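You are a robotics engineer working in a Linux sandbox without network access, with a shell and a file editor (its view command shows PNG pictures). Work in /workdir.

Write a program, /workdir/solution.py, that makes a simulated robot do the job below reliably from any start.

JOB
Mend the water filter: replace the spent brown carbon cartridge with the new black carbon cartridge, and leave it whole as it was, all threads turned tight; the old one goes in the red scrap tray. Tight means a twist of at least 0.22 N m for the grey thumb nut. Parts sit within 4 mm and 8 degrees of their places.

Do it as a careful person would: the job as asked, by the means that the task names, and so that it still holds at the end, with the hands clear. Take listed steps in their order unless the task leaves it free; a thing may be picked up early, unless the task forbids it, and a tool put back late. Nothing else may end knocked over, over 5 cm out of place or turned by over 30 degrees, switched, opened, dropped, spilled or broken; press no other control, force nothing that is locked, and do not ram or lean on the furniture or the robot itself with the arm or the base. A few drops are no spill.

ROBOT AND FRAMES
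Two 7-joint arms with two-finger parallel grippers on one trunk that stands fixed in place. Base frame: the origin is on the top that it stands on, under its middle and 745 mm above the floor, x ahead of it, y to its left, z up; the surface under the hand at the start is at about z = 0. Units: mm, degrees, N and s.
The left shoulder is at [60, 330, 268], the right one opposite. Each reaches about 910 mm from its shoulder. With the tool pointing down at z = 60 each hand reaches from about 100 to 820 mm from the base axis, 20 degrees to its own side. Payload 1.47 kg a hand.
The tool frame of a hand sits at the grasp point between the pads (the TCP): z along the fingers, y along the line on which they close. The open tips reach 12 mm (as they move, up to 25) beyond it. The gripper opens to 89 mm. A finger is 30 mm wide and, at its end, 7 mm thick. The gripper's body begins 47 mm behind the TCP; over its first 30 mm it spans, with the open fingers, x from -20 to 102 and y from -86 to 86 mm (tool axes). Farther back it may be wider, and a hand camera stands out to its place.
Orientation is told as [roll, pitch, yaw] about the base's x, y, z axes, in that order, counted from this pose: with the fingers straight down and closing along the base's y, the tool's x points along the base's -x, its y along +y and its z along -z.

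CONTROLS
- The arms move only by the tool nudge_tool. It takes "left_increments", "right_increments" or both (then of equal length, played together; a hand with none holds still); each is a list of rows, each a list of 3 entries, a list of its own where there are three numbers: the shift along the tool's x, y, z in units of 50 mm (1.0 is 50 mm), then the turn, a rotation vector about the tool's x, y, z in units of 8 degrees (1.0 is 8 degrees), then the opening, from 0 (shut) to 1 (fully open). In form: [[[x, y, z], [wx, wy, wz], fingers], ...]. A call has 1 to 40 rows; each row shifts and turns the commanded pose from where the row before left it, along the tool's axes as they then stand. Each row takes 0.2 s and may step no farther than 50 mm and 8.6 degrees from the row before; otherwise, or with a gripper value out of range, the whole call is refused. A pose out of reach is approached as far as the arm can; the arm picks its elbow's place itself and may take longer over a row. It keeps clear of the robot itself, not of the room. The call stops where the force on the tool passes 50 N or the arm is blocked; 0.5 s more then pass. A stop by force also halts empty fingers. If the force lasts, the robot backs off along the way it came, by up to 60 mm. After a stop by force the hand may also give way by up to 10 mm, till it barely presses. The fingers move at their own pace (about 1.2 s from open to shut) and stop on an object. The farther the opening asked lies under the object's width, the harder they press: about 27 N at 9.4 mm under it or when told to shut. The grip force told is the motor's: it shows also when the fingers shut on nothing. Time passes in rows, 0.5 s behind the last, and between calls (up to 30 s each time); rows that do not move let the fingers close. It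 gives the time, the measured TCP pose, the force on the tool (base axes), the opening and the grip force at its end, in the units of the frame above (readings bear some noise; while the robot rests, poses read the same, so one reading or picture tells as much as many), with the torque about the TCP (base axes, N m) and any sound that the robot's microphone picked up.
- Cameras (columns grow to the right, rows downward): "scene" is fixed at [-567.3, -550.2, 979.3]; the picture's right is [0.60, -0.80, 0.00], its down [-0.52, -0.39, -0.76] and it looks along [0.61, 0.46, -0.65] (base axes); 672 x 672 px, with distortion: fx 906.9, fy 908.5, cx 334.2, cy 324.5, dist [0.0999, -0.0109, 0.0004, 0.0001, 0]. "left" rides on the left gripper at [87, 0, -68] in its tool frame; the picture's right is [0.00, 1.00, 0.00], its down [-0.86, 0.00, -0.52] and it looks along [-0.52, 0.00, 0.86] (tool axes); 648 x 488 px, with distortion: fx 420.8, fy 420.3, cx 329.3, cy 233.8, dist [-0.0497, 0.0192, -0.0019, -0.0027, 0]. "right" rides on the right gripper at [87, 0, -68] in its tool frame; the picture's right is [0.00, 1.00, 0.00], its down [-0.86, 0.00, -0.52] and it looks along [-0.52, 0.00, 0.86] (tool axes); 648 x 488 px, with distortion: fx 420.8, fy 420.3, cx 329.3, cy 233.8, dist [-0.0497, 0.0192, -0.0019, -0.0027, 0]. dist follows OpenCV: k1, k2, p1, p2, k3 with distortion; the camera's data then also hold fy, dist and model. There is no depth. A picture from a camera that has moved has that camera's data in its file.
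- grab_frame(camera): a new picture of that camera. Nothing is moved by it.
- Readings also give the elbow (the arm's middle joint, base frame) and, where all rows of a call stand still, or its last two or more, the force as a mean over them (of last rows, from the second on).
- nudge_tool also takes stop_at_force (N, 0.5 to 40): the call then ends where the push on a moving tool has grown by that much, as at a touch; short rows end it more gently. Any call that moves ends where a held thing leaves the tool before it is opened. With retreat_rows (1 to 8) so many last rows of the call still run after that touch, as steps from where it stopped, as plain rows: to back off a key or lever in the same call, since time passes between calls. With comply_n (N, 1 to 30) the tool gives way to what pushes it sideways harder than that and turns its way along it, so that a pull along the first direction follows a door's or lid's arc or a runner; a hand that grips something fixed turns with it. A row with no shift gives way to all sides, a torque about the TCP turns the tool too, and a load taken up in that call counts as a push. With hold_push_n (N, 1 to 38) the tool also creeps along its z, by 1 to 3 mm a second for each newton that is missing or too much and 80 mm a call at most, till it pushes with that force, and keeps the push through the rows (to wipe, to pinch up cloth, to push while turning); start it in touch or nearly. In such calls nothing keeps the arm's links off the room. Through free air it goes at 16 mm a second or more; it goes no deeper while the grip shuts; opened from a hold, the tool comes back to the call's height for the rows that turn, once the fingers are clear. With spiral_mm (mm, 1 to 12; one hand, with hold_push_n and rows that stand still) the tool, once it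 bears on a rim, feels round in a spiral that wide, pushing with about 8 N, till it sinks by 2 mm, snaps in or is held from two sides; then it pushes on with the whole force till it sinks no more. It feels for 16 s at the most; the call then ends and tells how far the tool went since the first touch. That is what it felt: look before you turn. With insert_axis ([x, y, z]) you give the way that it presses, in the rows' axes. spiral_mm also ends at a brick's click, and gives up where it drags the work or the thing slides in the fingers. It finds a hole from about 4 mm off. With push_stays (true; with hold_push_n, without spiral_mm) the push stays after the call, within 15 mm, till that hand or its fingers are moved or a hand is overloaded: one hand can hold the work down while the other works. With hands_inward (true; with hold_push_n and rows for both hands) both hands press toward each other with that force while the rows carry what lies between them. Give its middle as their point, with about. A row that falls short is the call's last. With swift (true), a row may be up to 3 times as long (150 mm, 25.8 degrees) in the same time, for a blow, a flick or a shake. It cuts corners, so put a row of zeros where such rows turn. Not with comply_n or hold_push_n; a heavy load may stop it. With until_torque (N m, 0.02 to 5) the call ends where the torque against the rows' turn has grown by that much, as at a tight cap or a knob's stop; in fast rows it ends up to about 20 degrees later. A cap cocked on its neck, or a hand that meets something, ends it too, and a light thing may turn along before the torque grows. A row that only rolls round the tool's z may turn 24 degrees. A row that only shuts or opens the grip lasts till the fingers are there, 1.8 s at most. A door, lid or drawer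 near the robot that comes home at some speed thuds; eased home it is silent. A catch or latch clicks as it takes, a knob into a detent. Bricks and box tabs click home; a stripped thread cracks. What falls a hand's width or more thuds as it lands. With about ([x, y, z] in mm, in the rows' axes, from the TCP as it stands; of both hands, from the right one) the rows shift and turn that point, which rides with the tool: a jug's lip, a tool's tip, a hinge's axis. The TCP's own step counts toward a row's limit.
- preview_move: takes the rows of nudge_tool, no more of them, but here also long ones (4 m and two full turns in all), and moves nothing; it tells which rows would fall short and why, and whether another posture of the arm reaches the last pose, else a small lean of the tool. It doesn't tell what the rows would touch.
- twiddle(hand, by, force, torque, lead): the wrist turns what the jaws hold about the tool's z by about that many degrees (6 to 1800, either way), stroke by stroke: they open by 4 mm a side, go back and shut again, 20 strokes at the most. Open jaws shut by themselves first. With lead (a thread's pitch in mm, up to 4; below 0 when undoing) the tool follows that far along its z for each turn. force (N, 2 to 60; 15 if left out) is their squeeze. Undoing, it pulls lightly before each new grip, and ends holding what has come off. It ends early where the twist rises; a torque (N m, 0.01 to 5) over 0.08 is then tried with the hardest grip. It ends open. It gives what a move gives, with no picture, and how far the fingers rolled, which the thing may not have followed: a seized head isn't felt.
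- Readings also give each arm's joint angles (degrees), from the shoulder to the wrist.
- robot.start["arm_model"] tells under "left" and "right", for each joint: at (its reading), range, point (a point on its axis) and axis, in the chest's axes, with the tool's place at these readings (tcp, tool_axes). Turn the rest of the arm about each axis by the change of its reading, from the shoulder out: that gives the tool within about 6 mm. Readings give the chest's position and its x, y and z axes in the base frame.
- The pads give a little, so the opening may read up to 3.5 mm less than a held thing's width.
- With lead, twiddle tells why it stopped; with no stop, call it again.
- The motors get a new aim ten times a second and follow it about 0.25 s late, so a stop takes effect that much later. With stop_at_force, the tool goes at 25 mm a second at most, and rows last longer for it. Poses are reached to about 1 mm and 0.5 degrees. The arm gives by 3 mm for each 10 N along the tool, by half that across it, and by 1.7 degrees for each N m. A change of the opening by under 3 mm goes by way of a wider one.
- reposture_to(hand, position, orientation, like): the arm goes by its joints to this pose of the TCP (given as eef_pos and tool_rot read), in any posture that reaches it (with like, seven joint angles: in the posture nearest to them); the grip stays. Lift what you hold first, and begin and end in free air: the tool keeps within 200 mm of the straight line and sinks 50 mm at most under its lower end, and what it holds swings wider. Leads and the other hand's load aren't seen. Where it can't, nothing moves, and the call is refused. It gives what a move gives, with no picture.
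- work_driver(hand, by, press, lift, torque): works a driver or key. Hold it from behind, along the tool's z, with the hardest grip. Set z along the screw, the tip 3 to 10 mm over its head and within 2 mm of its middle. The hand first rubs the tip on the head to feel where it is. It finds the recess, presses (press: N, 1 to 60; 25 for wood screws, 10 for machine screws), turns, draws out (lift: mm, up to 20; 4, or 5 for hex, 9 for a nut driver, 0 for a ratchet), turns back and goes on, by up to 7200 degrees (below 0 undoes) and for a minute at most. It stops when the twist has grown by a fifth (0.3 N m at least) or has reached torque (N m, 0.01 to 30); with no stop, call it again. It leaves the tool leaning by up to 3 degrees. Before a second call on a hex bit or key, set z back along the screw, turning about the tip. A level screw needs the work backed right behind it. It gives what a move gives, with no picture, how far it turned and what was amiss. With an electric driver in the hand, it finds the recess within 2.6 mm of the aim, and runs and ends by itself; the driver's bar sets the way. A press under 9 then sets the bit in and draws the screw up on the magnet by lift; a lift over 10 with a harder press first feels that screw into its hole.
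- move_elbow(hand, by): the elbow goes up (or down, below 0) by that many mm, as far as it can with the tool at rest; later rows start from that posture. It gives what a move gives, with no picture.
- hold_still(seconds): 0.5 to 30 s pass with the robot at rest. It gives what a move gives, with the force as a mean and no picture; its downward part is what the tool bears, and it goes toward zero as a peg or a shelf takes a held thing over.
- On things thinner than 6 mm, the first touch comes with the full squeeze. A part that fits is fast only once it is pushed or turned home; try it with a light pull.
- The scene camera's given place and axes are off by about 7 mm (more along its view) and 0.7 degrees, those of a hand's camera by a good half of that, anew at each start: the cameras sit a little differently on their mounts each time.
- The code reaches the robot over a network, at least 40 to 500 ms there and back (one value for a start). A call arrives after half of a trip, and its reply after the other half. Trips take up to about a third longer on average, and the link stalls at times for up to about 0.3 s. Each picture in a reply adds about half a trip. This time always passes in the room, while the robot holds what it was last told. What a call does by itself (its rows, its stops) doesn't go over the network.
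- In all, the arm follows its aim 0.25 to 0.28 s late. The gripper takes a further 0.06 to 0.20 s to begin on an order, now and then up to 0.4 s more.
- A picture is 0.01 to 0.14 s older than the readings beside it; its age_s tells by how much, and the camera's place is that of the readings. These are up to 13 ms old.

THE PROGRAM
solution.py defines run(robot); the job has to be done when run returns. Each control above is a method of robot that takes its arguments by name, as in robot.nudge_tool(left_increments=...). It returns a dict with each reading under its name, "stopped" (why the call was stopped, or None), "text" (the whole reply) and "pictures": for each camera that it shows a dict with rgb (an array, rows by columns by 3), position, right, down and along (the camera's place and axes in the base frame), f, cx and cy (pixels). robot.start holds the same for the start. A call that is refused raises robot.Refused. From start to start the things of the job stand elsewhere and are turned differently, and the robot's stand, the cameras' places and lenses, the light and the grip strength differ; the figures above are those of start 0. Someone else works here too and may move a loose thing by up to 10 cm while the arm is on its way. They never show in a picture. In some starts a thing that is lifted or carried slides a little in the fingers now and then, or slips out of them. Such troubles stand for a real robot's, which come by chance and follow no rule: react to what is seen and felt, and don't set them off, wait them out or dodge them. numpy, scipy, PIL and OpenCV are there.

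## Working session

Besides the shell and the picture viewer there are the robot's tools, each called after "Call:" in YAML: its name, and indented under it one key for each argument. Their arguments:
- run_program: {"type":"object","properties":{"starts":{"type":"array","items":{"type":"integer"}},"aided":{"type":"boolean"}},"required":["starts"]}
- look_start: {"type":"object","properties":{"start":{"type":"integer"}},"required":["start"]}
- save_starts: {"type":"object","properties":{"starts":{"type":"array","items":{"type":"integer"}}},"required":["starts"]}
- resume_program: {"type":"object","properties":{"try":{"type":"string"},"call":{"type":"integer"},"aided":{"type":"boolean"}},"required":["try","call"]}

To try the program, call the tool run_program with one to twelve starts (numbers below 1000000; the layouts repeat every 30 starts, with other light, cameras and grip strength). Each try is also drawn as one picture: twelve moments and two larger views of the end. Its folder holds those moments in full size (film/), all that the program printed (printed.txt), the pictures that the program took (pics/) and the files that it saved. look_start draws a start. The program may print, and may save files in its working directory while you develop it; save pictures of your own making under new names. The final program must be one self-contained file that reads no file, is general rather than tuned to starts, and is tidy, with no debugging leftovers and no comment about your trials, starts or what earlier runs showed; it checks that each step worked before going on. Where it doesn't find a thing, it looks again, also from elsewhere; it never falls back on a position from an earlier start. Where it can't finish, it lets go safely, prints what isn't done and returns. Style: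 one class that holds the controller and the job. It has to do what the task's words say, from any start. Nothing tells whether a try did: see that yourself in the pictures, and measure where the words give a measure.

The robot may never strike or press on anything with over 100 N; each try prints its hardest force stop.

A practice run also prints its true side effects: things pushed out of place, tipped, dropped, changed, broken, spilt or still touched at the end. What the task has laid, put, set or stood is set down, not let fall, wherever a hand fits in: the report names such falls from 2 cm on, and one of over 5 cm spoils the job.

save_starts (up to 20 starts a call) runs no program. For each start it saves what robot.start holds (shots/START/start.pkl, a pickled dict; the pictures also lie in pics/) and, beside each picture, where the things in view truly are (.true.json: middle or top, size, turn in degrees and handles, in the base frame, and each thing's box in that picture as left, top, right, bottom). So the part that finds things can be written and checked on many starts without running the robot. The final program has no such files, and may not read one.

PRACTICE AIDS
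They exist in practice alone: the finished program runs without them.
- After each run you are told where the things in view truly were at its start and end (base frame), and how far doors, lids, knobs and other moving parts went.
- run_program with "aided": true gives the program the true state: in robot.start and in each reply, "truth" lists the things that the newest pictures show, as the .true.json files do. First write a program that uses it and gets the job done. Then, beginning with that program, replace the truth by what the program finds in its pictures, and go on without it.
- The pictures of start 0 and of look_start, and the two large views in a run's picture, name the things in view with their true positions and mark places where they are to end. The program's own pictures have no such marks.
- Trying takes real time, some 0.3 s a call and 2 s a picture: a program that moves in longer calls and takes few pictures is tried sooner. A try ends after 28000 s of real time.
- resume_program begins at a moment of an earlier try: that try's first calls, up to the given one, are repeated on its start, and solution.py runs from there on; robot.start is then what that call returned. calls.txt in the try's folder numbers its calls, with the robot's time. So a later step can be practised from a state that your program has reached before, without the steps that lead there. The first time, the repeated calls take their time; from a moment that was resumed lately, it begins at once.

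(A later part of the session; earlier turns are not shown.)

View /workdir/runs/026_start50/film.png

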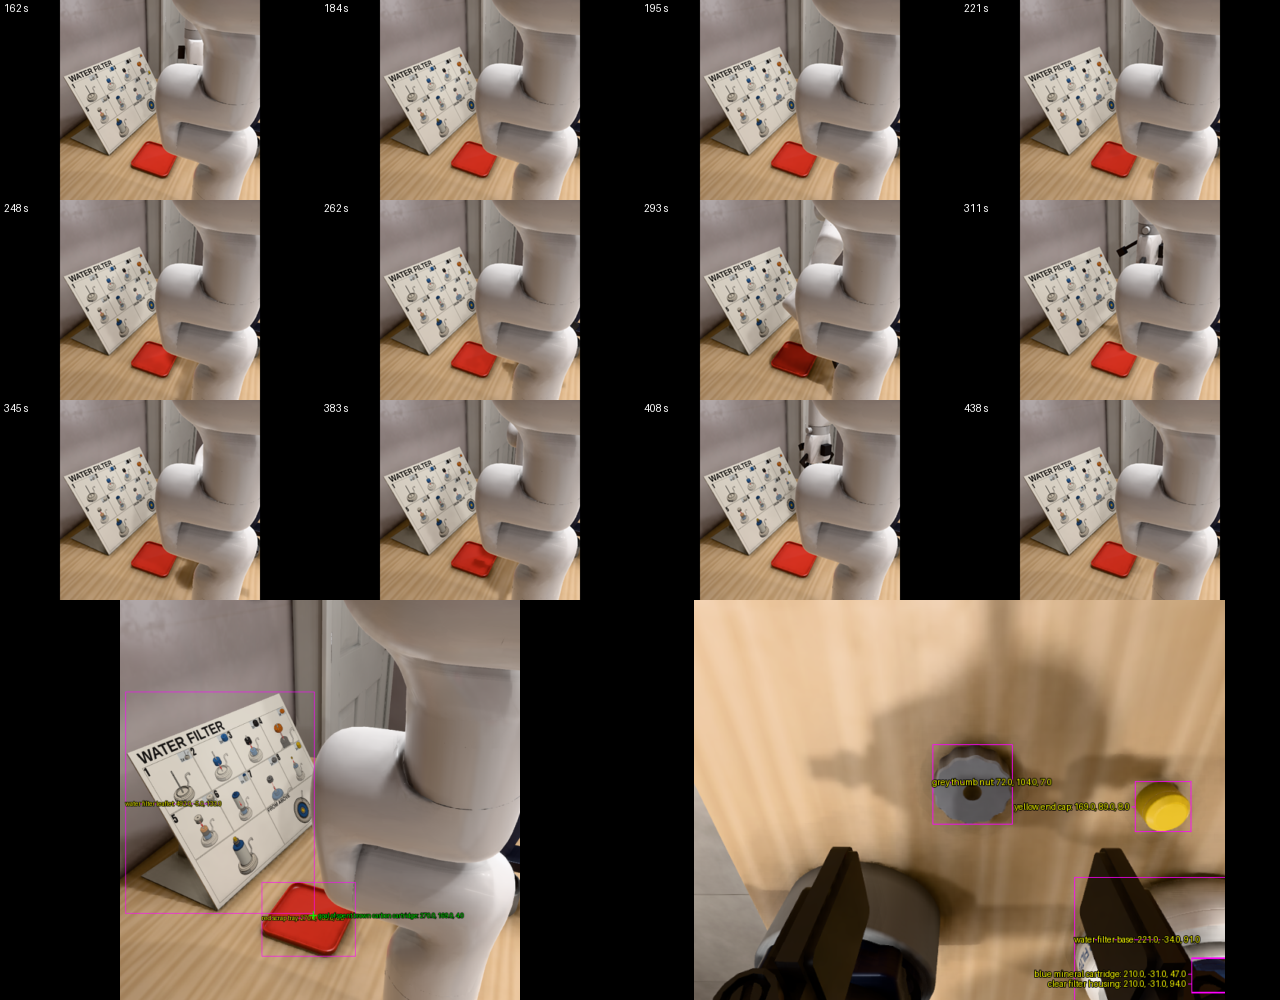

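```bash
cd /workdir && wc -l main.py dev.py drop.py && sed -n 1,420p main.py
```

```text
 1526 main.py
  143 dev.py
   29 drop.py
 1698 total
"""Mend the water filter: take it apart, change the carbon cartridge and build it up again.

The right arm does the work and sees with its own camera; the left arm waits aside.
Lengths are in mm and angles in degrees. A pose of the hand is the array
[x, y, z, heading, lean]: the heading is the direction in which its camera stands out,
and the lean tips the hand over toward that side.
"""
from itertools import product
from types import SimpleNamespace

import cv2
import numpy as np
from scipy.optimize import least_squares
from scipy.spatial.transform import Rotation

UP = np.array([0.0, 0.0, 1.0])
RISE = np.array([0.0, 0.0, 1.0, 0.0, 0.0])
LEVEL = np.eye(3)
LEVEL_HAND = np.diag([-1.0, 1.0, -1.0])
SHOULDERS = {"right": np.array([60.0, -330.0]), "left": np.array([60.0, 330.0])}
SHOULDER = SHOULDERS["right"]
LEFT_WAY_OUT = [np.array(pose, float) for pose in ([265, 560, 430, -30, 0], [60, 870, 400, 0, 0])]
LEFT_JOINT = np.array([141.0, 330.0])
SURVEY = [np.array(pose, float) for pose in
          ([367, -339, 420, 100, -31], [270, -225, 420, 140, -31], [279, 93, 420, 170, -31])]
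HUB = np.array([300.0, -100.0, 380.0, 45.0, 0.0])
BRISK = {"pace": 42.0, "turn": 8.4}
FULL_OPENING = 89.0
CAMERA = np.array([87.0, 0.0, -68.0])
FINGERTIPS = ((22, 38, 56, 66, 75, 89), (25, 24, 21.6, 19.4, 17, 12))

CELL = 4.0
CORNER = np.array([-200.0, -680.0])
GRID = CORNER + CELL * np.stack(np.meshgrid(np.arange(210), np.arange(350), indexing="ij"), -1)
UNSEEN_HEIGHT = 270.0
NO_WAY = 2000.0
WALL_LIMIT = 565.0
MARGINS = (8, 14, 22, 32)
TIGHT_MARGINS = (4, 8, 14)
LEANS = np.arange(-75.0, 41.0, 5.0)

ROD_TOP = 181.0
PITCH = 1.25
THREAD_TURN = 2160.0
TIGHT = 0.30
TRAY_FLOOR = 4.0
TRAY_RIM = 12.0
LEAN = 35.0
BASE = ("white", [(65.3, 1.0), (65.3, 8.0), (63.9, 25.6)])


def part(label, colour, rings, marks, height, width, seat, tips, lean=0.0, mouth=0.0, neck=(), reversible=False):
    """A round part; heights count from its underside. rings: (radius, height) of its coloured outline;
    marks: the same of the circles on its top; width: where it is gripped; seat: its height on the filter;
    tips: where the fingertips end; lean: how the hand leans to clear the rod; mouth: where its bore begins;
    neck: the rings of a narrower top; reversible: whether its two faces are alike."""
    radius = max(r for r, _ in rings)
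    return SimpleNamespace(label=label, colour=colour, rings=rings, marks=marks, radius=radius, height=height,
                           width=width, seat=seat, tips=tips, lean=lean, mouth=mouth, neck=neck,
                           reversible=reversible, hull=np.array([(radius, 0.0), *rings, *neck]),
                           middle=(rings[0][1] + rings[-1][1]) / 2)


def drum(label, colour, height, seat, tips, lean=LEAN):
    rings = [(27.2, 0.0), (28.0, 0.8), (28.0, height - 0.8), (27.2, height)]
    return part(label, colour, rings, [(27.5, height), (6.0, height)], height, 56, seat, tips, lean, reversible=True)


PARTS = {
    "blue": drum("blue cartridge", "blue", 30, 32, 9.7),
    "old": drum("brown cartridge", "brown", 30, 62, 9.7),
    "new": drum("black cartridge", "black", 30, 62, 9.7),
    "spacer": drum("orange spacer", "orange", 12, 92, 2.7),
    "pleated": drum("white cartridge", "white", 30, 104, 14.5, lean=0.0),
    "housing": part("housing", "blue", [(37.4, 105), (37.4, 106.8), (36, 108.6)], [(4.7, 124)], 124, 30, 32, 111.5,
                    mouth=105.0, neck=[(15, 108.6), (15, 124)]),
    "nut": part("thumb nut", "grey", [(18.5, 0), (18.5, 13), (17.5, 14)], [(18, 14), (4.4, 14)], 14, 38, 156, 3.5),
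    "cap": part("end cap", "yellow", [(11, 0), (11, 12.7), (8, 16)], [], 16, 22, 172, 3.0),
}
LOOSE_ON_ROD = {"nut": 163.5, "cap": 179.5}
HOLE_FROM_BELOW = {"nut": 4.95, "cap": 3.0}
COVERS = ["cap", "nut", "housing", "pleated", "spacer"]


def toward(heading):
    angle = np.radians(heading)
    return np.stack([np.cos(angle), np.sin(angle), np.zeros_like(angle)], -1)


def bearing(vector):
    return np.degrees(np.arctan2(vector[1], vector[0]))


def wrapped(angle):
    return (angle + 180.0) % 360.0 - 180.0


def headings_at(place):
    return bearing(place[:2] - SHOULDER) + np.arange(-150.0, 151.0, 10.0)


def ramp(value, low, high):
    return np.clip((value - low) / (high - low), 0.0, 1.0)


def turned(rotation_vector):
    return Rotation.from_rotvec(rotation_vector, degrees=True).as_matrix()


def tipped(tilt, direction):
    return turned(tilt * toward(direction + 90.0))


def hand_axes(pose):
    return turned([0, 0, pose[3]]) @ turned([0, pose[4], 0]) @ np.diag([1.0, -1.0, -1.0])


def resting(spec, axes):
    """How high the middle of a part's coloured body lies over its lowest point."""
    return np.max(spec.hull @ (np.hypot(*axes[:2, 2]), -axes[2, 2])) + spec.middle * axes[2, 2]


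def surface(spec):
    """Points on a part, in its own frame."""
    ring = toward(np.arange(0.0, 360.0, 30.0))
    rings = [spec.radius * ring + height * UP for height in np.linspace(0, spec.rings[-1][1], 5)]
    return np.vstack(rings + [spec.radius / 2 * ring[::2], np.zeros(3), spec.height * UP])


def disc(radius):
    size = 2 * int(round(radius / CELL)) + 1
    return cv2.getStructuringElement(cv2.MORPH_ELLIPSE, (size, size))


def square(radius, step):
    """Level shifts of up to a radius each way."""
    steps = np.arange(-radius, radius + step / 2, step)
    return np.stack(np.meshgrid(steps, steps, [0.0]), -1).reshape(-1, 3)


def within(centre, radius):
    return np.linalg.norm(GRID - centre[:2], axis=-1) <= radius


def lookup(chart, points):
    cells = np.clip(np.rint((points[..., :2] - CORNER) / CELL).astype(int), 0, np.array(chart.shape) - 1)
    return chart[cells[..., 0], cells[..., 1]]


def sample(image, pixels):
    chart = pixels.reshape(-1, pixels.shape[-2], 2).astype(np.float32)
    values = cv2.remap(image, chart, None, cv2.INTER_LINEAR, borderMode=cv2.BORDER_REPLICATE)
    return values.reshape(pixels.shape[:-1] + image.shape[2:])


class FilterRepair:
    """The controller and the job. A step that fails for good raises RuntimeError;
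    a part that leaves the fingers raises InterruptedError, and is then found and taken again."""

    def __init__(self, robot):
        self.robot = robot
        self.reading = robot.start
        self.pose = self.measured_pose()
        self.opening = FULL_OPENING
        self.mount = np.zeros(6)
        self.ground = np.zeros(GRID.shape[:2], np.float32)
        self.axis = None
        self.spout = None
        self.tray = None
        self.stack = ["blue", "old"] + COVERS[::-1]
        self.seats = {name: spec.seat for name, spec in PARTS.items()}
        self.lying = {}
        self.fallen = {}
        self.held = None
        self.bumps = 0
        self.least_twist = 0.0

    # ---------------------------------------------------------------- moving

    def measured(self, hand="right"):
        turn = Rotation.from_euler("xyz", self.reading[hand + "_tool_rot"], degrees=True)
        return np.array(self.reading[hand + "_eef_pos"], float), turn.as_matrix() @ LEVEL_HAND

    def measured_pose(self):
        point, axes = self.measured()
        outward = bearing(point[:2] - SHOULDER)
        heading = outward + wrapped(bearing(axes[:, 1]) + 90.0 - outward)
        return np.r_[point, heading, np.degrees(np.arcsin(-axes[2, 0]))]

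    def force(self):
        return np.array(self.reading["right_ft_force"], float)

    def width(self):
        return self.reading["right_gripper_width"]

    def row(self, axes, shift, next_axes):
        turn = Rotation.from_matrix(axes.T @ next_axes).as_rotvec(degrees=True)
        return [(axes.T @ shift / 50.0).tolist(), (turn / 8.0).tolist(), self.opening / FULL_OPENING]

    def still(self, count=1):
        return [[[0, 0, 0], [0, 0, 0], self.opening / FULL_OPENING]] * count

    def rows(self, poses, pace, turn):
        rows, last = [], self.pose
        for pose in poses:
            change = pose - last
            count = int(max(np.linalg.norm(change[:3]) / pace, np.linalg.norm(change[3:]) / turn)) + 1
            axes = [hand_axes(last + change * k / count) for k in range(count + 1)]
            rows += [self.row(axes[k], change[:3] / count, axes[k + 1]) for k in range(count)]
            last = pose
        return rows

    def play(self, rows, **options):
        for first in range(0, len(rows), 40):
            self.reading = self.robot.nudge_tool(right_increments=rows[first:first + 40], **options)
            if self.reading["stopped"] or "out of reach" in self.reading["text"]:
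                break

    def move(self, *poses, pace=30.0, turn=8.0, **options):
        """Go through the poses; tells whether the hand got to the last one."""
        changed = np.any(np.abs(np.array(poses) - self.pose) > 1e-6, axis=0)
        self.play(self.rows(poses, pace, turn), **options)
        actual = self.measured_pose()
        astray = np.abs(actual - poses[-1]) > (5, 5, 5, 4, 4)
        arrived = not (self.reading["stopped"] or astray.any())
        self.pose = np.array(poses[-1]) if arrived else np.where(changed | astray, actual, poses[-1])
        self.check_hold()
        return arrived

    def check_hold(self):
        if self.held and self.width() < self.held.width - 6:
            name, self.held = self.held.name, None
            self.lying[name] = np.r_[self.pose[:2], 0.0]
            raise InterruptedError(f"the {PARTS[name].label} slipped out of the fingers")

    def trim(self):
        """Take out what the measured pose lacks of the wanted one."""
        for _ in range(2):
            point, axes = self.measured()
            shift, wanted = self.pose[:3] - point, hand_axes(self.pose)
            angle = np.degrees(Rotation.from_matrix(axes.T @ wanted).magnitude())
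            if np.abs(shift).max() < 0.65 and angle < 0.8:
                return
            if angle > 8 or np.linalg.norm(shift) > 20:
                raise RuntimeError("the arm does not follow")
            self.play([self.row(axes, 0.7 * shift, wanted if angle >= 0.8 else axes)])
            self.check_hold()

    def fingers(self, opening):
        self.opening = min(opening, FULL_OPENING)
        self.play(self.still())

    def preview(self, poses):
        """Whether the arm can follow the poses, and whether it can be at the last one in any way."""
        for every in (1, 2, 3, 6):
            rows = self.rows(poses[:-2:every] + poses[-2:], BRISK["pace"] * every, BRISK["turn"] * every)
            if len(rows) <= 40:
                break
        text = self.robot.preview_move(right_increments=rows[:40])["text"]
        return "every row is in reach" in text, "no clear posture" not in text

    def raise_elbow(self):
        """An elbow that has drifted sideways goes back up, where it is clear of the room."""
        twist = self.reading["right_joint angles"][2]
        if 30 < abs(twist) < 150 and abs(twist - self.least_twist) > 10:
            self.reading = self.robot.move_elbow(hand="right", by=300.0)
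            self.least_twist = self.reading["right_joint angles"][2]
            self.check_hold()

    def reposture(self, hand, pose):
        side = 1.0 if hand == "right" else -1.0
        outward = bearing(pose[:2] - SHOULDERS[hand])
        angles = Rotation.from_matrix(hand_axes(pose) @ LEVEL_HAND).as_euler("xyz", degrees=True)
        like = [side * outward, -20, 0, 110, 0, 90, side * (outward - pose[3])]
        self.reading = self.robot.reposture_to(hand=hand, position=pose[:3].tolist(),
                                               orientation=angles.tolist(), like=[float(a) for a in like])
        if np.linalg.norm(self.measured(hand)[0] - pose[:3]) > 8:
            raise RuntimeError(f"the {hand} arm did not get to its place")
        if hand == "right":
            self.pose = pose.copy()

    def make_room(self):
        """Draw both hands in, swing the left arm aside and raise the right one over the table."""
        rows = {}
        for hand, shoulder in SHOULDERS.items():
            point, axes = self.measured(hand)
            out = point[:2] - shoulder
            goal = np.r_[shoulder + out * min(1.0, 340.0 / np.linalg.norm(out)), 430.0]
            rows[hand + "_increments"] = [self.row(axes, (goal - point) / 8, axes)] * 8
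        self.reading = self.robot.nudge_tool(**rows)
        for pose in LEFT_WAY_OUT:
            self.reposture("left", pose)
        self.reposture("right", SURVEY[0])

    # ---------------------------------------------------------------- keeping clear

    def relief(self, without=None):
        """The height of whatever stands on each cell of the table."""
        chart = self.ground.copy()
        chart[GRID[..., 0] > WALL_LIMIT] = NO_WAY
        chart[(np.abs(GRID[..., 0] + 16) < 96) & (np.abs(GRID[..., 1]) < 30)] = 108
        posts = [(np.zeros(2), 50, 108), (SHOULDER, 64, 16), (SHOULDER, 54, 330), (SHOULDERS["left"], 64, NO_WAY),
                 (LEFT_JOINT, 56, 400)]
        posts += [(np.array([-back, 0.0]), 24, 160 + 2.7 * back) for back in range(0, 200, 16)]
        if self.axis is not None:
            posts.append((self.axis, 67, 36))
            if without not in self.stack:
                posts.append((self.axis, 6, ROD_TOP))
                posts += [(self.axis, PARTS[n].radius + 2, self.seats[n] + PARTS[n].height) for n in self.stack]
            if self.spout is None:
                posts.append((self.axis, 105, 114))
            else:
                posts += [(self.axis + r * toward(self.spout), 6, 114) for r in range(60, 104, 6)]
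        posts += [(place, PARTS[n].radius + 2, place[2] + PARTS[n].height)
                  for n, place in self.lying.items() if n != without]
        for centre, radius, height in posts:
            chart = np.maximum(chart, np.float32(height) * within(centre, radius))
        return chart

    @staticmethod
    def hand_shape(opening):
        """Points on the fingers, the gripper's body, its camera and the wrist, in the tool frame."""
        half, tip = opening / 2, np.interp(opening, *FINGERTIPS)
        knuckle = min(half + 42, 86)
        finger = [(half, tip - back) for back in range(0, 50, 10)]
        finger += [(half + 8, tip), (half + 12, tip - 20), (half + 22, tip - 38), (knuckle, tip - 42)]
        points = [(x, side * y, z) for x in (-15, -5, 5, 15) for side in (-1, 1) for y, z in finger]
        points += [(x, y, z) for x in (-20, 0, 20) for y in np.linspace(-knuckle, knuckle, 13) for z in (-47, -77)]
        points += [(x, y, z) for x, z in ((40, -80), (60, -76), (80, -58), (103, -58), (112, -80), (105, -105))
                   for y in (-20, -7, 7, 20)]
        ring = toward(np.arange(0.0, 360.0, 18.0))
        rear = [radius * ring + z * UP for radius, z in
                ((42, -82), (50, -110), (50, -140), (50, -175), (50, -210), (50, -250), (50, -290))]
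        return np.vstack([points] + rear)

    @staticmethod
    def load_shape(held):
        return held.foot + surface(PARTS[held.name]) @ held.axes.T

    def body(self, pose, shape, laden=False):
        """The shape at a pose, with the wrist's side link and, if laden, the held part."""
        axes = hand_axes(pose)
        wrist = pose[:3] - 247 * axes[:, 2]
        ring = toward(np.arange(0.0, 360.0, 30.0))
        points = [pose[:3] + shape @ axes.T, wrist + 76 * toward(bearing(SHOULDER - wrist[:2])) + 50 * (ring - UP)]
        if laden and self.held:
            points.append(pose[:3] + self.load_shape(self.held) @ axes.T)
        return np.vstack(points)

    def headroom(self, pose, shape, chart):
        """How far the hand has to rise from a pose to pass well over what the chart holds."""
        points = self.body(pose, shape, laden=True)
        return np.max(lookup(chart, points) + 12 - points[:, 2])

    @staticmethod
    def strain(pose):
        """How awkward a pose is for the arm; above 1 it is not tried."""
        wrist = pose[:3] - 247 * hand_axes(pose)[:, 2] - np.r_[SHOULDER, 268.0]
        twist = abs(wrapped(pose[3] - bearing(wrist)))
        out = np.linalg.norm(wrist[:2])
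        reach = np.hypot(out - 76, wrist[2])
        return max(twist / 135.0, 1 - (out - 130) / 100, 1 - (reach - 104) / 80, 1 - (614 - reach) / 120)

    @staticmethod
    def grasp_pose(name, place, heading, lean):
        spec, angle = PARTS[name], np.radians(lean)
        height = spec.tips + np.interp(spec.width, *FINGERTIPS) * np.cos(angle) + 15 * abs(np.sin(angle))
        return np.r_[place + height * UP + 5 * np.sin(angle) * toward(heading), heading, lean]

    def charts(self, without=None):
        """The relief without the low trays, widened by each of the margins."""
        relief = self.relief(without)
        relief[relief <= TRAY_RIM] = 0
        return {margin: cv2.dilate(relief, disc(margin)) for margin in MARGINS}

    def ease(self, pose, shape, charts):
        """How good a pose is, by the room around the shape and the arm's strain; None if it won't do."""
        strain, room = self.strain(pose), 0
        if strain <= 1:
            points = self.body(pose, shape)
            for margin, chart in charts.items():
                below = lookup(chart, points)
                if np.any((below > 0) & (points[:, 2] < below + margin / 2)):
                    break
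                room = margin
        return room - 16 * strain ** 2 if room else None

    def ranked(self, poses, shape, charts):
        """(merit, pose) of those poses that will do, best first."""
        ways = [(self.ease(pose, shape, charts), pose) for pose in poses]
        return sorted((way for way in ways if way[0] is not None), key=lambda way: -way[0])

    def grasps(self, name, place, lean, charts):
        """(merit, pose) of the ways in which the hand can come down on a part at a place, best first."""
        poses = [self.grasp_pose(name, place, heading, lean) for heading in headings_at(place)]
        return self.ranked(poses, self.hand_shape(PARTS[name].width + 18), charts)

    @staticmethod
    def off_shoulder(pose):
        out = pose[:2] - SHOULDER
        return np.r_[SHOULDER + out * max(1.0, 190.0 / np.linalg.norm(out)), pose[2:]]

    def paths(self, goal):
        """Chains of close poses that lead to the goal: the direct one first, then some that turn elsewhere."""
        def leg(first, last):
            change = last - first
            count = int(max(np.linalg.norm(change[:2]) / 14, np.linalg.norm(change[3:]) / 3.5)) + 1
            return [first + change * share for share in np.arange(1, count + 1) / count]

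        if np.linalg.norm(goal[:2] - self.pose[:2]) < 40 and abs(goal[4] - self.pose[4]) < 5:
            yield [self.pose] + leg(self.pose, goal)
        first, last = self.off_shoulder(self.pose), self.off_shoulder(goal)
        upright = np.array([1, 1, 1, 1, 0])
        hub_in, hub_out = np.r_[HUB[:3], first[3:]], np.r_[HUB[:3], last[3:]]
        for stops in ([], [np.r_[first[:3], last[3:]]], [np.r_[last[:3], first[3:]]], [hub_in, hub_out],
                      [first * upright, last * upright], [pose * upright for pose in (first, hub_in, hub_out, last)]):
            across = [pose for ends in zip([first] + stops, stops + [last]) for pose in leg(*ends)]
            yield [self.pose] + leg(self.pose, first) + [self.off_shoulder(pose) for pose in across] + leg(last, goal)

    def route(self, path, chart, floor):
```

```bash
cd /workdir && sed -n 420,800p main.py
```

```text
    def route(self, path, chart, floor):
        """The path, lifted to a floor and over whatever the chart holds; None if there is no way over."""
        way, goal = np.array(path), path[-1]
        shape = np.vstack([self.hand_shape(self.opening), self.hand_shape(self.width())])
        need = [max(floor, pose[2] + self.headroom(pose, shape, chart)) for pose in way]
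        need[0], need[-1] = max(need[0], self.pose[2]), max(need[-1], goal[2])
        need = np.minimum(np.maximum.accumulate(need), np.maximum.accumulate(need[::-1])[::-1])
        apart = np.abs(np.subtract.outer(np.arange(len(way)), np.arange(len(way))))
        way[:, 2] = np.max(need - 14 * np.maximum(apart - 2, 0), axis=1)
        if way[:, 2].max() > 480:
            return None
        climb = [way[0]] * 2 if way[0, 2] > self.pose[2] + 2 else []
        return climb + list(way[2:-1:2]) + [way[-1]] * (2 if way[-1, 2] > goal[2] + 2 else 1) + [goal]

    def travel(self, goal, then=None):
        """Go to the goal if the arm can get there, and from there to the pose then. The empty hand stays high."""
        self.raise_elbow()
        relief = self.relief()
        cruise = 0.0 if self.held else min(max(self.pose[2], goal[2]), 250.0)
        for margin, floor in ((20, cruise), (8, 0.0)):
            chart = cv2.dilate(relief, disc(margin))
            for way in filter(None, (self.route(path, chart, floor) for path in self.paths(goal))):
                clear, possible = self.preview(way + ([] if then is None else [then]))
                if clear or not possible:
                    return clear and self.follow(way)
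        return False

    def follow(self, way):
        """Go along a way; where something stops the arm, go back to where it began."""
        start = self.pose
        if self.move(*way, **BRISK):
            self.raise_elbow()
            return True
        if self.reading["stopped"]:
            self.bumps += 1
            passed = np.argmin(np.linalg.norm(np.array(way) - self.pose, axis=1))
            self.move(*way[:passed][::-1], start)
            if self.bumps > 2:
                raise RuntimeError("something unseen is in the arm's way")
        return False

    def hover(self, ways, height=None):
        """Bring the hand over the best of some ranked poses that the arm can get to, by a height
        or else clear of everything; returns that pose, or None."""
        poses = []
        for _, pose in ways:
            if len(poses) < 7 and all(np.any(np.abs(pose - other) > (45, 45, 45, 15, 15)) for other in poses):
                poses.append(pose)
        shape, chart = self.hand_shape(self.opening), cv2.dilate(self.relief(), disc(8))
        for again in (False, True):
            if poses and (not again or self.untangle()):
                for pose in poses:
                    if self.travel(pose + (height or max(self.headroom(pose, shape, chart), 30)) * RISE, then=pose):
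                        return pose
        return None

    def untangle(self):
        """Give an arm that has wound itself up its plain posture back; tells whether it had."""
        if abs(self.reading["right_joint angles"][2]) < 100 or not self.travel(HUB):
            return False
        self.reposture("right", HUB)
        return True

    def parking_places(self, name):
        """Free places for a part, out of the way of the work that is still to come, best first."""
        spec = PARTS[name]
        sites = [("old", self.axis + PARTS["old"].seat * UP, "blue"), ("old", self.tray, None)]
        if "new" in self.lying:
            sites.append(("new", self.lying["new"], "new"))
        kept = [np.zeros((1, 3))]
        for other, place, without in sites:
            for _, pose in self.grasps(other, place, LEAN, self.charts(without))[:1]:
                kept.append(self.body(pose, self.hand_shape(74)))
        kept = np.vstack(kept)
        kept = kept[kept[:, 2] < spec.height + 20, :2]
        charts = self.charts()
        bare = cv2.distanceTransform((self.relief() == 0).astype(np.uint8), cv2.DIST_L2, 5) * CELL - spec.radius
        spots = GRID[::4, ::4][(bare[::4, ::4] > 10) & (GRID[::4, ::4, 0] > 70)]
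        gaps = np.linalg.norm(spots[:, None] - kept, axis=2).min(axis=1) - spec.radius
        merits = (np.minimum(lookup(bare, spots), 36) + np.minimum(gaps, 36)
                  - 0.08 * np.linalg.norm(spots - self.axis[:2], axis=1))
        ranked = []
        for index in np.argsort(-merits)[:200:2]:
            place = np.r_[spots[index], 0.0]
            ranked += [(merits[index] + merit, place) for merit, _ in self.grasps(name, place, spec.lean, charts)[:1]]
        places = []
        for _, place in sorted(ranked, key=lambda entry: -entry[0]):
            if all(np.linalg.norm(place - other) > 60 for other in places):
                places.append(place)
        return places[:5]

    # ---------------------------------------------------------------- seeing

    def photo(self):
        self.play(self.still())
        self.check_hold()
        return self.developed(self.robot.grab_frame(camera="right")["pictures"]["right"])

    @staticmethod
    def developed(picture):
        rgb = picture["rgb"].astype(np.float32) / 255
        axes = np.array([picture["right"], picture["down"], picture["along"]], float).T
        return SimpleNamespace(
            soft=cv2.GaussianBlur(np.sqrt(rgb), (0, 0), 0.7),
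            hsv=cv2.split(cv2.cvtColor(cv2.GaussianBlur(rgb, (0, 0), 0.9), cv2.COLOR_RGB2HSV)),
            place=np.array(picture["position"], float), axes=Rotation.from_matrix(axes).as_matrix(),
            focal=np.array([picture["f"], picture["fy"]]), centre=np.array([picture["cx"], picture["cy"]]),
            lens=np.array(picture["dist"], float), size=np.array(rgb.shape[1::-1]), colours={})

    def project(self, view, points, mount=None):
        """Pixels of points; mount is the shift and turn by which the camera sits off its given place."""
        mount = self.mount if mount is None else mount
        local = ((points - view.place) @ view.axes - mount[:3]) @ turned(mount[3:])
        x, y = (np.clip(local[..., k] / np.maximum(local[..., 2], 1.0), -1.5, 1.5) for k in (0, 1))
        k1, k2, p1, p2, k3 = view.lens
        r2 = x * x + y * y
        gain = 1 + r2 * (k1 + r2 * (k2 + r2 * k3))
        bent = [x * gain + 2 * p1 * x * y + p2 * (r2 + 2 * x * x), y * gain + p1 * (r2 + 2 * y * y) + 2 * p2 * x * y]
        return np.stack(bent, -1) * view.focal + view.centre

    @staticmethod
    def in_picture(view, pixels):
        return np.all((pixels > 3) & (pixels < view.size - 4), axis=-1)

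    @staticmethod
    def colour(view, name):
        """How well each pixel matches a colour, from 0 to 1."""
        if name not in view.colours:
            hue, sat, value = view.hsv
            warm = ramp(hue, 12, 18) * ramp(hue, 44, 38)
            plain = sat[(warm > 0.5) & (sat > 0.26) & (sat < 0.6) & (value > 0.15)]
            wood = float(np.median(plain)) if plain.size else 0.38
            match = {
                "wood": lambda: warm * ramp(sat, 0.6 * wood, 0.76 * wood) * ramp(value, 0.1, 0.18),
                "red": lambda: ramp(np.abs(wrapped(hue - 3)), 14, 10) * ramp(sat, 0.35, 0.5) * ramp(value, 0.1, 0.18),
                "green": lambda: ramp(np.abs(hue - 110), 45, 35) * ramp(sat, 0.08, 0.16) * ramp(value, 0.08, 0.14),
                "yellow": lambda: ramp(hue, 35, 39) * ramp(hue, 68, 60) * ramp(sat, 0.3, 0.42),
                "blue": lambda: ramp(hue, 180, 195) * ramp(hue, 245, 232) * ramp(sat, 0.12, 0.25),
                "white": lambda: ramp(sat, 0.9 * wood, 0.5 * wood) * ramp(value, 0.25, 0.4),
                "grey": lambda: ramp(sat, 0.95 * wood, 0.6 * wood) * ramp(value, 0.08, 0.16),
                "black": lambda: np.maximum(ramp(value, 0.28, 0.16), ramp(sat, 0.28, 0.18) * ramp(value, 0.6, 0.48)),
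                "orange": lambda: warm * ramp(sat, wood + 0.12, wood + 0.35) * ramp(value, 0.2, 0.45),
                "brown": lambda: warm * ramp(sat, wood + 0.05, wood + 0.3) * ramp(value, 0.7, 0.45),
                "any": lambda: np.zeros_like(hue),
            }[name]()
            view.colours[name] = match.astype(np.float32)
        return view.colours[name]

    def cover(self, view, colour, points):
        """The share of a colour at each point, and 0 outside the picture."""
        pixels = self.project(view, points)
        return sample(self.colour(view, colour), pixels) * self.in_picture(view, pixels)

    def outline(self, view, rings, origin, axes, mount, count=64):
        """Points of a round body (in its own frame) along its outline, and the outline's outward normals."""
        circle = toward(np.arange(0.0, 360.0, 3.0))
        points = np.vstack([radius * circle + height * UP for radius, height in rings])
        pixels = self.project(view, origin + points @ axes.T, mount)
        hull = cv2.convexHull(pixels.astype(np.float32), returnPoints=False).ravel()
        hull = np.r_[hull, hull[0]]
        steps = np.diff(pixels[hull], axis=0)
        lengths = np.linalg.norm(steps, axis=1) + 1e-9
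        arc = np.r_[0, np.cumsum(lengths)]
        at = (np.arange(count) + 0.5) * arc[-1] / count
        side = np.searchsorted(arc, at) - 1
        share = ((at - arc[side]) / lengths[side])[:, None]
        normals = steps[side][:, ::-1] * (1, -1) / lengths[side, None]
        return points[hull[side]] * (1 - share) + points[hull[side + 1]] * share, normals

    def edges(self, view, colour, pixels, normals, span):
        """The best edge within span pixels along each normal, and whether there is one."""
        along = np.arange(-span - 2, span + 2.01, 0.5)
        lines = pixels[:, None] + along[:, None] * normals[:, None]
        shades, along = sample(view.soft, lines), along[4:-4]
        slope = np.linalg.norm(shades[:, 2:] - shades[:, :-2], axis=2)[:, 3:-3]
        merit = slope * np.exp(-0.5 * (along / span) ** 2)
        if colour != "any":
            match = sample(self.colour(view, colour), lines)
            merit *= np.clip(match[:, :-8] - match[:, 8:], 0, 1) + 0.15 * match[:, :-8]
        merit = merit[:, 1:-1] * (slope[:, 1:-1] >= np.maximum(slope[:, 2:], slope[:, :-2]))
        line, best = np.arange(len(pixels)), np.argmax(merit, axis=1)
        before, peak, after = (slope[line, best + k] for k in range(3))
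        offset = along[best + 1] + 0.25 * (before - after) / np.minimum(before - 2 * peak + after, -1e-6)
        return pixels + offset[:, None] * normals, (merit[line, best] > 0.004) & self.in_picture(view, pixels)

    def fit(self, sights, model, spread, spans=(5.0, 2.5, 1.2, 0.8)):
        """Fit outlines to edges. sights: pairs of a view and the sections that it shows;
        model(x) gives the body's origin, its axes and the camera's mount; spread is how far each x may be from 0.
        Returns x and the share of each outline that lies on an edge."""
        def misses(x):
            origin, axes, mount = model(x)
            return [np.sum((self.project(view, origin + points @ axes.T, mount) - found) * normals, axis=1)
                    for view, points, normals, found in matches]

        x = np.zeros(len(spread))
        for span in spans:
            origin, axes, mount = model(x)
            matches, shown, scale = [], [], 0.6
            for view, sections in sights:
                for colour, rings in sections:
                    points, normals = self.outline(view, rings, origin, axes, mount)
                    placed = origin + points @ axes.T
                    pixels = self.project(view, placed, mount)
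                    reach = max(3, round(span * view.focal[0] / np.linalg.norm(placed.mean(axis=0) - view.place)))
                    found, good = self.edges(view, colour, pixels, normals, reach)
                    matches.append((view, points[good], normals[good], found[good]))
                    shown.append(max(self.in_picture(view, pixels).sum(), len(pixels) / 2))
                    scale = max(scale, reach / 5)
            x = least_squares(lambda x: np.concatenate(misses(x) + [x / spread]), x,
                              loss="cauchy", f_scale=scale, max_nfev=12).x
        return x, np.array([np.sum(np.abs(miss) < 1.5) for miss in misses(x)]) / shown

    def contrast(self, view, sections, places):
        """How much more a body at each place would have its colour inside its outline than around it."""
        away = (places - view.place) * (1, 1, 0)
        away /= np.linalg.norm(away, axis=1, keepdims=True) + 1e-9
        frames = np.stack([away, np.cross(UP, away), np.broadcast_to(UP, away.shape)], axis=1)
        far = toward(np.linspace(-90.0, 90.0, 7))
        total = 0
        for colour, rings in sections:
            radius, low, high = max(r for r, _ in rings), rings[0][1], rings[-1][1]
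            inner = np.vstack([0.8 * radius * far + (high - 1) * UP, -0.85 * radius * far + (low + 2) * UP])
            outer = np.vstack([(radius + 4) * far + (high + 2) * UP, -(radius + 4) * far + (low - 2) * UP])
            inside, around = (self.cover(view, colour, places[:, None] + ring @ frames) for ring in (inner, outer))
            total = total + inside.mean(axis=1) - around.mean(axis=1)
        return total / len(sections)

    def sharpness(self, view, sections, placings):
        """How well a body's outlines lie on edges, from 0 to 1, for each of its placings (origin, axes)."""
        origins, frames = (np.array(column) for column in zip(*placings))
        total = 0
        for _, rings in sections:
            points, normals = self.outline(view, rings, *placings[len(placings) // 2], self.mount)
            pixels = self.project(view, origins[:, None] + points @ frames.transpose(0, 2, 1))
            step = sample(view.soft, pixels + 1.5 * normals) - sample(view.soft, pixels - 1.5 * normals)
            total = total + (np.tanh(np.linalg.norm(step, axis=-1) / 0.08) * self.in_picture(view, pixels)).mean(axis=1)
        return total / len(sections)

    def locate(self, view, sections, guess, radius, sure=0.7, taken=None):
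        """Where a body stands upright within a radius of a guess, off the taken cells, with outlines
        at least so sharp; None if the picture doesn't show it."""
        coloured = [section for section in sections if section[0] != "any"]
        places = guess + square(radius, 2.0 if radius < 60 else 4.0)
        places = places[self.in_picture(view, self.project(view, places + sections[0][1][-1][1] * UP))]
        if taken is not None:
            places = places[~lookup(taken, places)]
        if not len(places):
            return None
        scores = np.concatenate([self.contrast(view, coloured, places[k:k + 20000])
                                 for k in range(0, len(places), 20000)])
        starts = [guess]
        while len(starts) < 6 and scores.max() > 0.1:
            starts.append(places[np.argmax(scores)])
            scores[np.linalg.norm(places - starts[-1], axis=1) < 12] = 0
        best, best_merit = None, sure + 0.38
        self.debug = []
        for start in starts:
            near = start + square(8, 1.0)
            start = near[np.argmax(self.sharpness(view, sections, [(place, LEVEL) for place in near]))]
            x, _ = self.fit([(view, sections)], lambda x: (start + np.r_[x, 0], LEVEL, self.mount),
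                            np.array([2.0, 2.0]), (1.2, 0.8))
            place = start + np.r_[x, 0]
            sharp = self.sharpness(view, sections, [(place, LEVEL)])[0]
            merit = sharp + self.contrast(view, coloured, place[None])[0]
            self.debug.append((place, sharp, merit - sharp))
            if sharp > sure and merit > best_merit:
                best, best_merit = place, merit
        return best

    @staticmethod
    def sections(name, lift=0.0):
        """The outlines by which a part is known: its coloured body first, then the circles on its top."""
        spec = PARTS[name]
        return [(colour, [(radius, height + lift) for radius, height in rings])
                for colour, rings in [(spec.colour, spec.rings)] + [("any", [mark]) for mark in spec.marks]]

    def filter_sections(self):
        """The outlines by which the filter is known, as far as it is built up."""
        names = [name for name in ("cap", "housing") if name in self.stack] or self.stack[-1:]
        return [self.sections(name, self.seats[name])[0] for name in names] + [BASE]

    def bare_rod(self):
        top = PARTS[self.stack[-1]]
        return "any", [(4.0, top.seat + top.height), (4.0, ROD_TOP)]

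    def find_filter(self, view, radius=130):
        axis = self.locate(view, self.filter_sections(), self.axis, radius, sure=0.58)
        if axis is not None and "nut" not in self.stack:
            x, _ = self.fit([(view, [BASE, self.bare_rod()])], lambda x: (axis + np.r_[x, 0], LEVEL, self.mount),
                            np.array([2.0, 2.0]), (2.0, 1.2, 0.8))
            axis = axis + np.r_[x, 0]
        return axis

    def find_part(self, view, name, guess, radius):
        """Where a part stands: on the filter at the guess's height, or else on the table or in a tray."""
        if name in self.stack:
            return self.locate(view, self.sections(name), guess, radius)
        relief = self.relief(name)
        taken = (relief > self.ground) & (relief > 30)
        for floor in sorted((0.0, TRAY_FLOOR), key=lambda floor: abs(floor - guess[2])):
            place = self.locate(view, self.sections(name), np.r_[guess[:2], floor], radius, taken=taken)
            if place is not None:
                tray = max(self.around(view, colour, name, place) for colour in ("red", "green"))
                if (tray > 0.5) == (floor > 0):
                    return place
        return None

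    def around(self, view, colour, name, place):
        """The share of a colour on the ground just before a part at a place, as the camera sees it."""
        arc = toward(bearing(view.place - place) + np.arange(-80.0, 81.0, 10.0))
        return self.cover(view, colour, place + np.stack([(PARTS[name].radius + gap) * arc for gap in (3, 6)])).mean()

    def tray_in(self, view, colour):
        """The corners of the tray of that colour, if the picture shows all of it."""
        mask = self.cover(view, colour, np.dstack([GRID, np.full(GRID.shape[:2], 10.0)])) > 0.5
        mask = cv2.morphologyEx(mask.astype(np.uint8), cv2.MORPH_CLOSE, disc(8))
        for contour in cv2.findContours(mask, cv2.RETR_EXTERNAL, cv2.CHAIN_APPROX_SIMPLE)[0]:
            box = cv2.minAreaRect(contour)
            if all(abs(side * CELL - 128) < 14 for side in box[1]):
                return CORNER + CELL * cv2.boxPoints(box)[:, ::-1]
        return None

    def find_tray(self, view):
        corners = self.tray_in(view, "red")
        return None if corners is None else np.r_[corners.mean(axis=0), TRAY_FLOOR]

    def find_spout(self, views):
        """The direction of the spout: where its bend lies on edges in all views."""
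        directions = np.arange(-180.0, 180.0, 3.0)
        bend = np.array([(65, z) for z in range(60, 101, 8)] + [(r, 108) for r in range(70, 100, 4)], float)
        points = self.axis + toward(directions)[:, None] * bend[:, :1] + bend[:, 1:] * UP
        strength = []
        for view in views:
            slope = np.hypot(*(np.linalg.norm(cv2.Sobel(view.soft, -1, k, 1 - k), axis=2) for k in (0, 1)))
            pixels = self.project(view, points)
            slope = sample(cv2.GaussianBlur(np.minimum(slope, 0.4), (0, 0), 2), pixels)
            strength.append(np.where(self.in_picture(view, pixels), slope, 0.15))
        strength = np.median(strength, axis=0)
        return directions[np.argmax(strength.mean(axis=1) + np.percentile(strength, 20, axis=1))]

    def chart_ground(self, views):
        """Bare wood is free, trays are low, the leaflet ahead rises from its front edge, the rest is tall."""
        table = np.dstack([GRID, np.zeros(GRID.shape[:2])])
        free, trays = np.zeros((2,) + GRID.shape[:2], np.uint8)
        for view in views:
            free |= self.cover(view, "wood", table) > 0.5
            for colour in ("red", "green"):
                patch = (self.cover(view, colour, table + 10 * UP) > 0.5).astype(np.uint8)
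                for contour in cv2.findContours(patch, cv2.RETR_EXTERNAL, cv2.CHAIN_APPROX_SIMPLE)[0]:
                    if 3000 < cv2.contourArea(contour) * CELL ** 2 < 22000:
                        cv2.fillConvexPoly(trays, cv2.convexHull(contour), 1)
        free = cv2.morphologyEx(free | trays, cv2.MORPH_OPEN, disc(8))
        for place, radius in [(self.axis, 80)] + [(p, PARTS[n].radius + 14) for n, p in self.lying.items()]:
            free |= within(place, radius)
        free = cv2.morphologyEx(free, cv2.MORPH_CLOSE, disc(14))
        _, labels, sizes, _ = cv2.connectedComponentsWithStats(1 - free)
        blocked = (free == 0) & (sizes[labels, cv2.CC_STAT_AREA] * CELL ** 2 > 8000)
        behind = np.cumsum(np.cumsum(blocked & (GRID[..., 0] > 280), axis=0) > 0, axis=0) * CELL
        ground = np.where(blocked, UNSEEN_HEIGHT, TRAY_RIM * trays)
        ground[blocked & (within(SHOULDER, 110) | within(np.array([-100.0, -100.0]), 260))] = 16
        self.ground = np.where(behind > 0, np.minimum(20 + 2.4 * behind, UNSEEN_HEIGHT), ground).astype(np.float32)

    def look_over(self, place, height, aside=0.0):
        """Bring the hand to where its camera looks down on a place, its heading changed by aside at least."""
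        shape, relief = self.hand_shape(FULL_OPENING), self.relief()
        chart = cv2.dilate(relief, disc(20))
        choices = []
        for heading in bearing(place[:2] - SHOULDER) + np.arange(-90.0, 91.0, 30.0):
            change = abs(heading - self.pose[3])
            for back, lean in ((0, 0), (45, 0), (90, 0), (135, 0), (0, -31), (-60, -31)):
                pose = np.r_[place[:2] + back * toward(heading)[:2], height + abs(back) / 2, heading, lean]
                extra = max(0.0, self.headroom(pose, shape, chart))
                if change >= aside and self.strain(pose) < 0.8 and extra < 150:
                    pose += extra * RISE
                    sight = np.linspace(place + 10 * UP, pose[:3] + hand_axes(pose) @ CAMERA, 30)[2:]
                    hidden = np.any(lookup(relief, sight) > sight[:, 2])
                    choices.append((abs(back) - 3 * lean + extra + 0.2 * change + 150 * hidden, pose))
                    break
        choices.sort(key=lambda choice: choice[0])
        return any(self.travel(pose) for _, pose in choices[:3])
```

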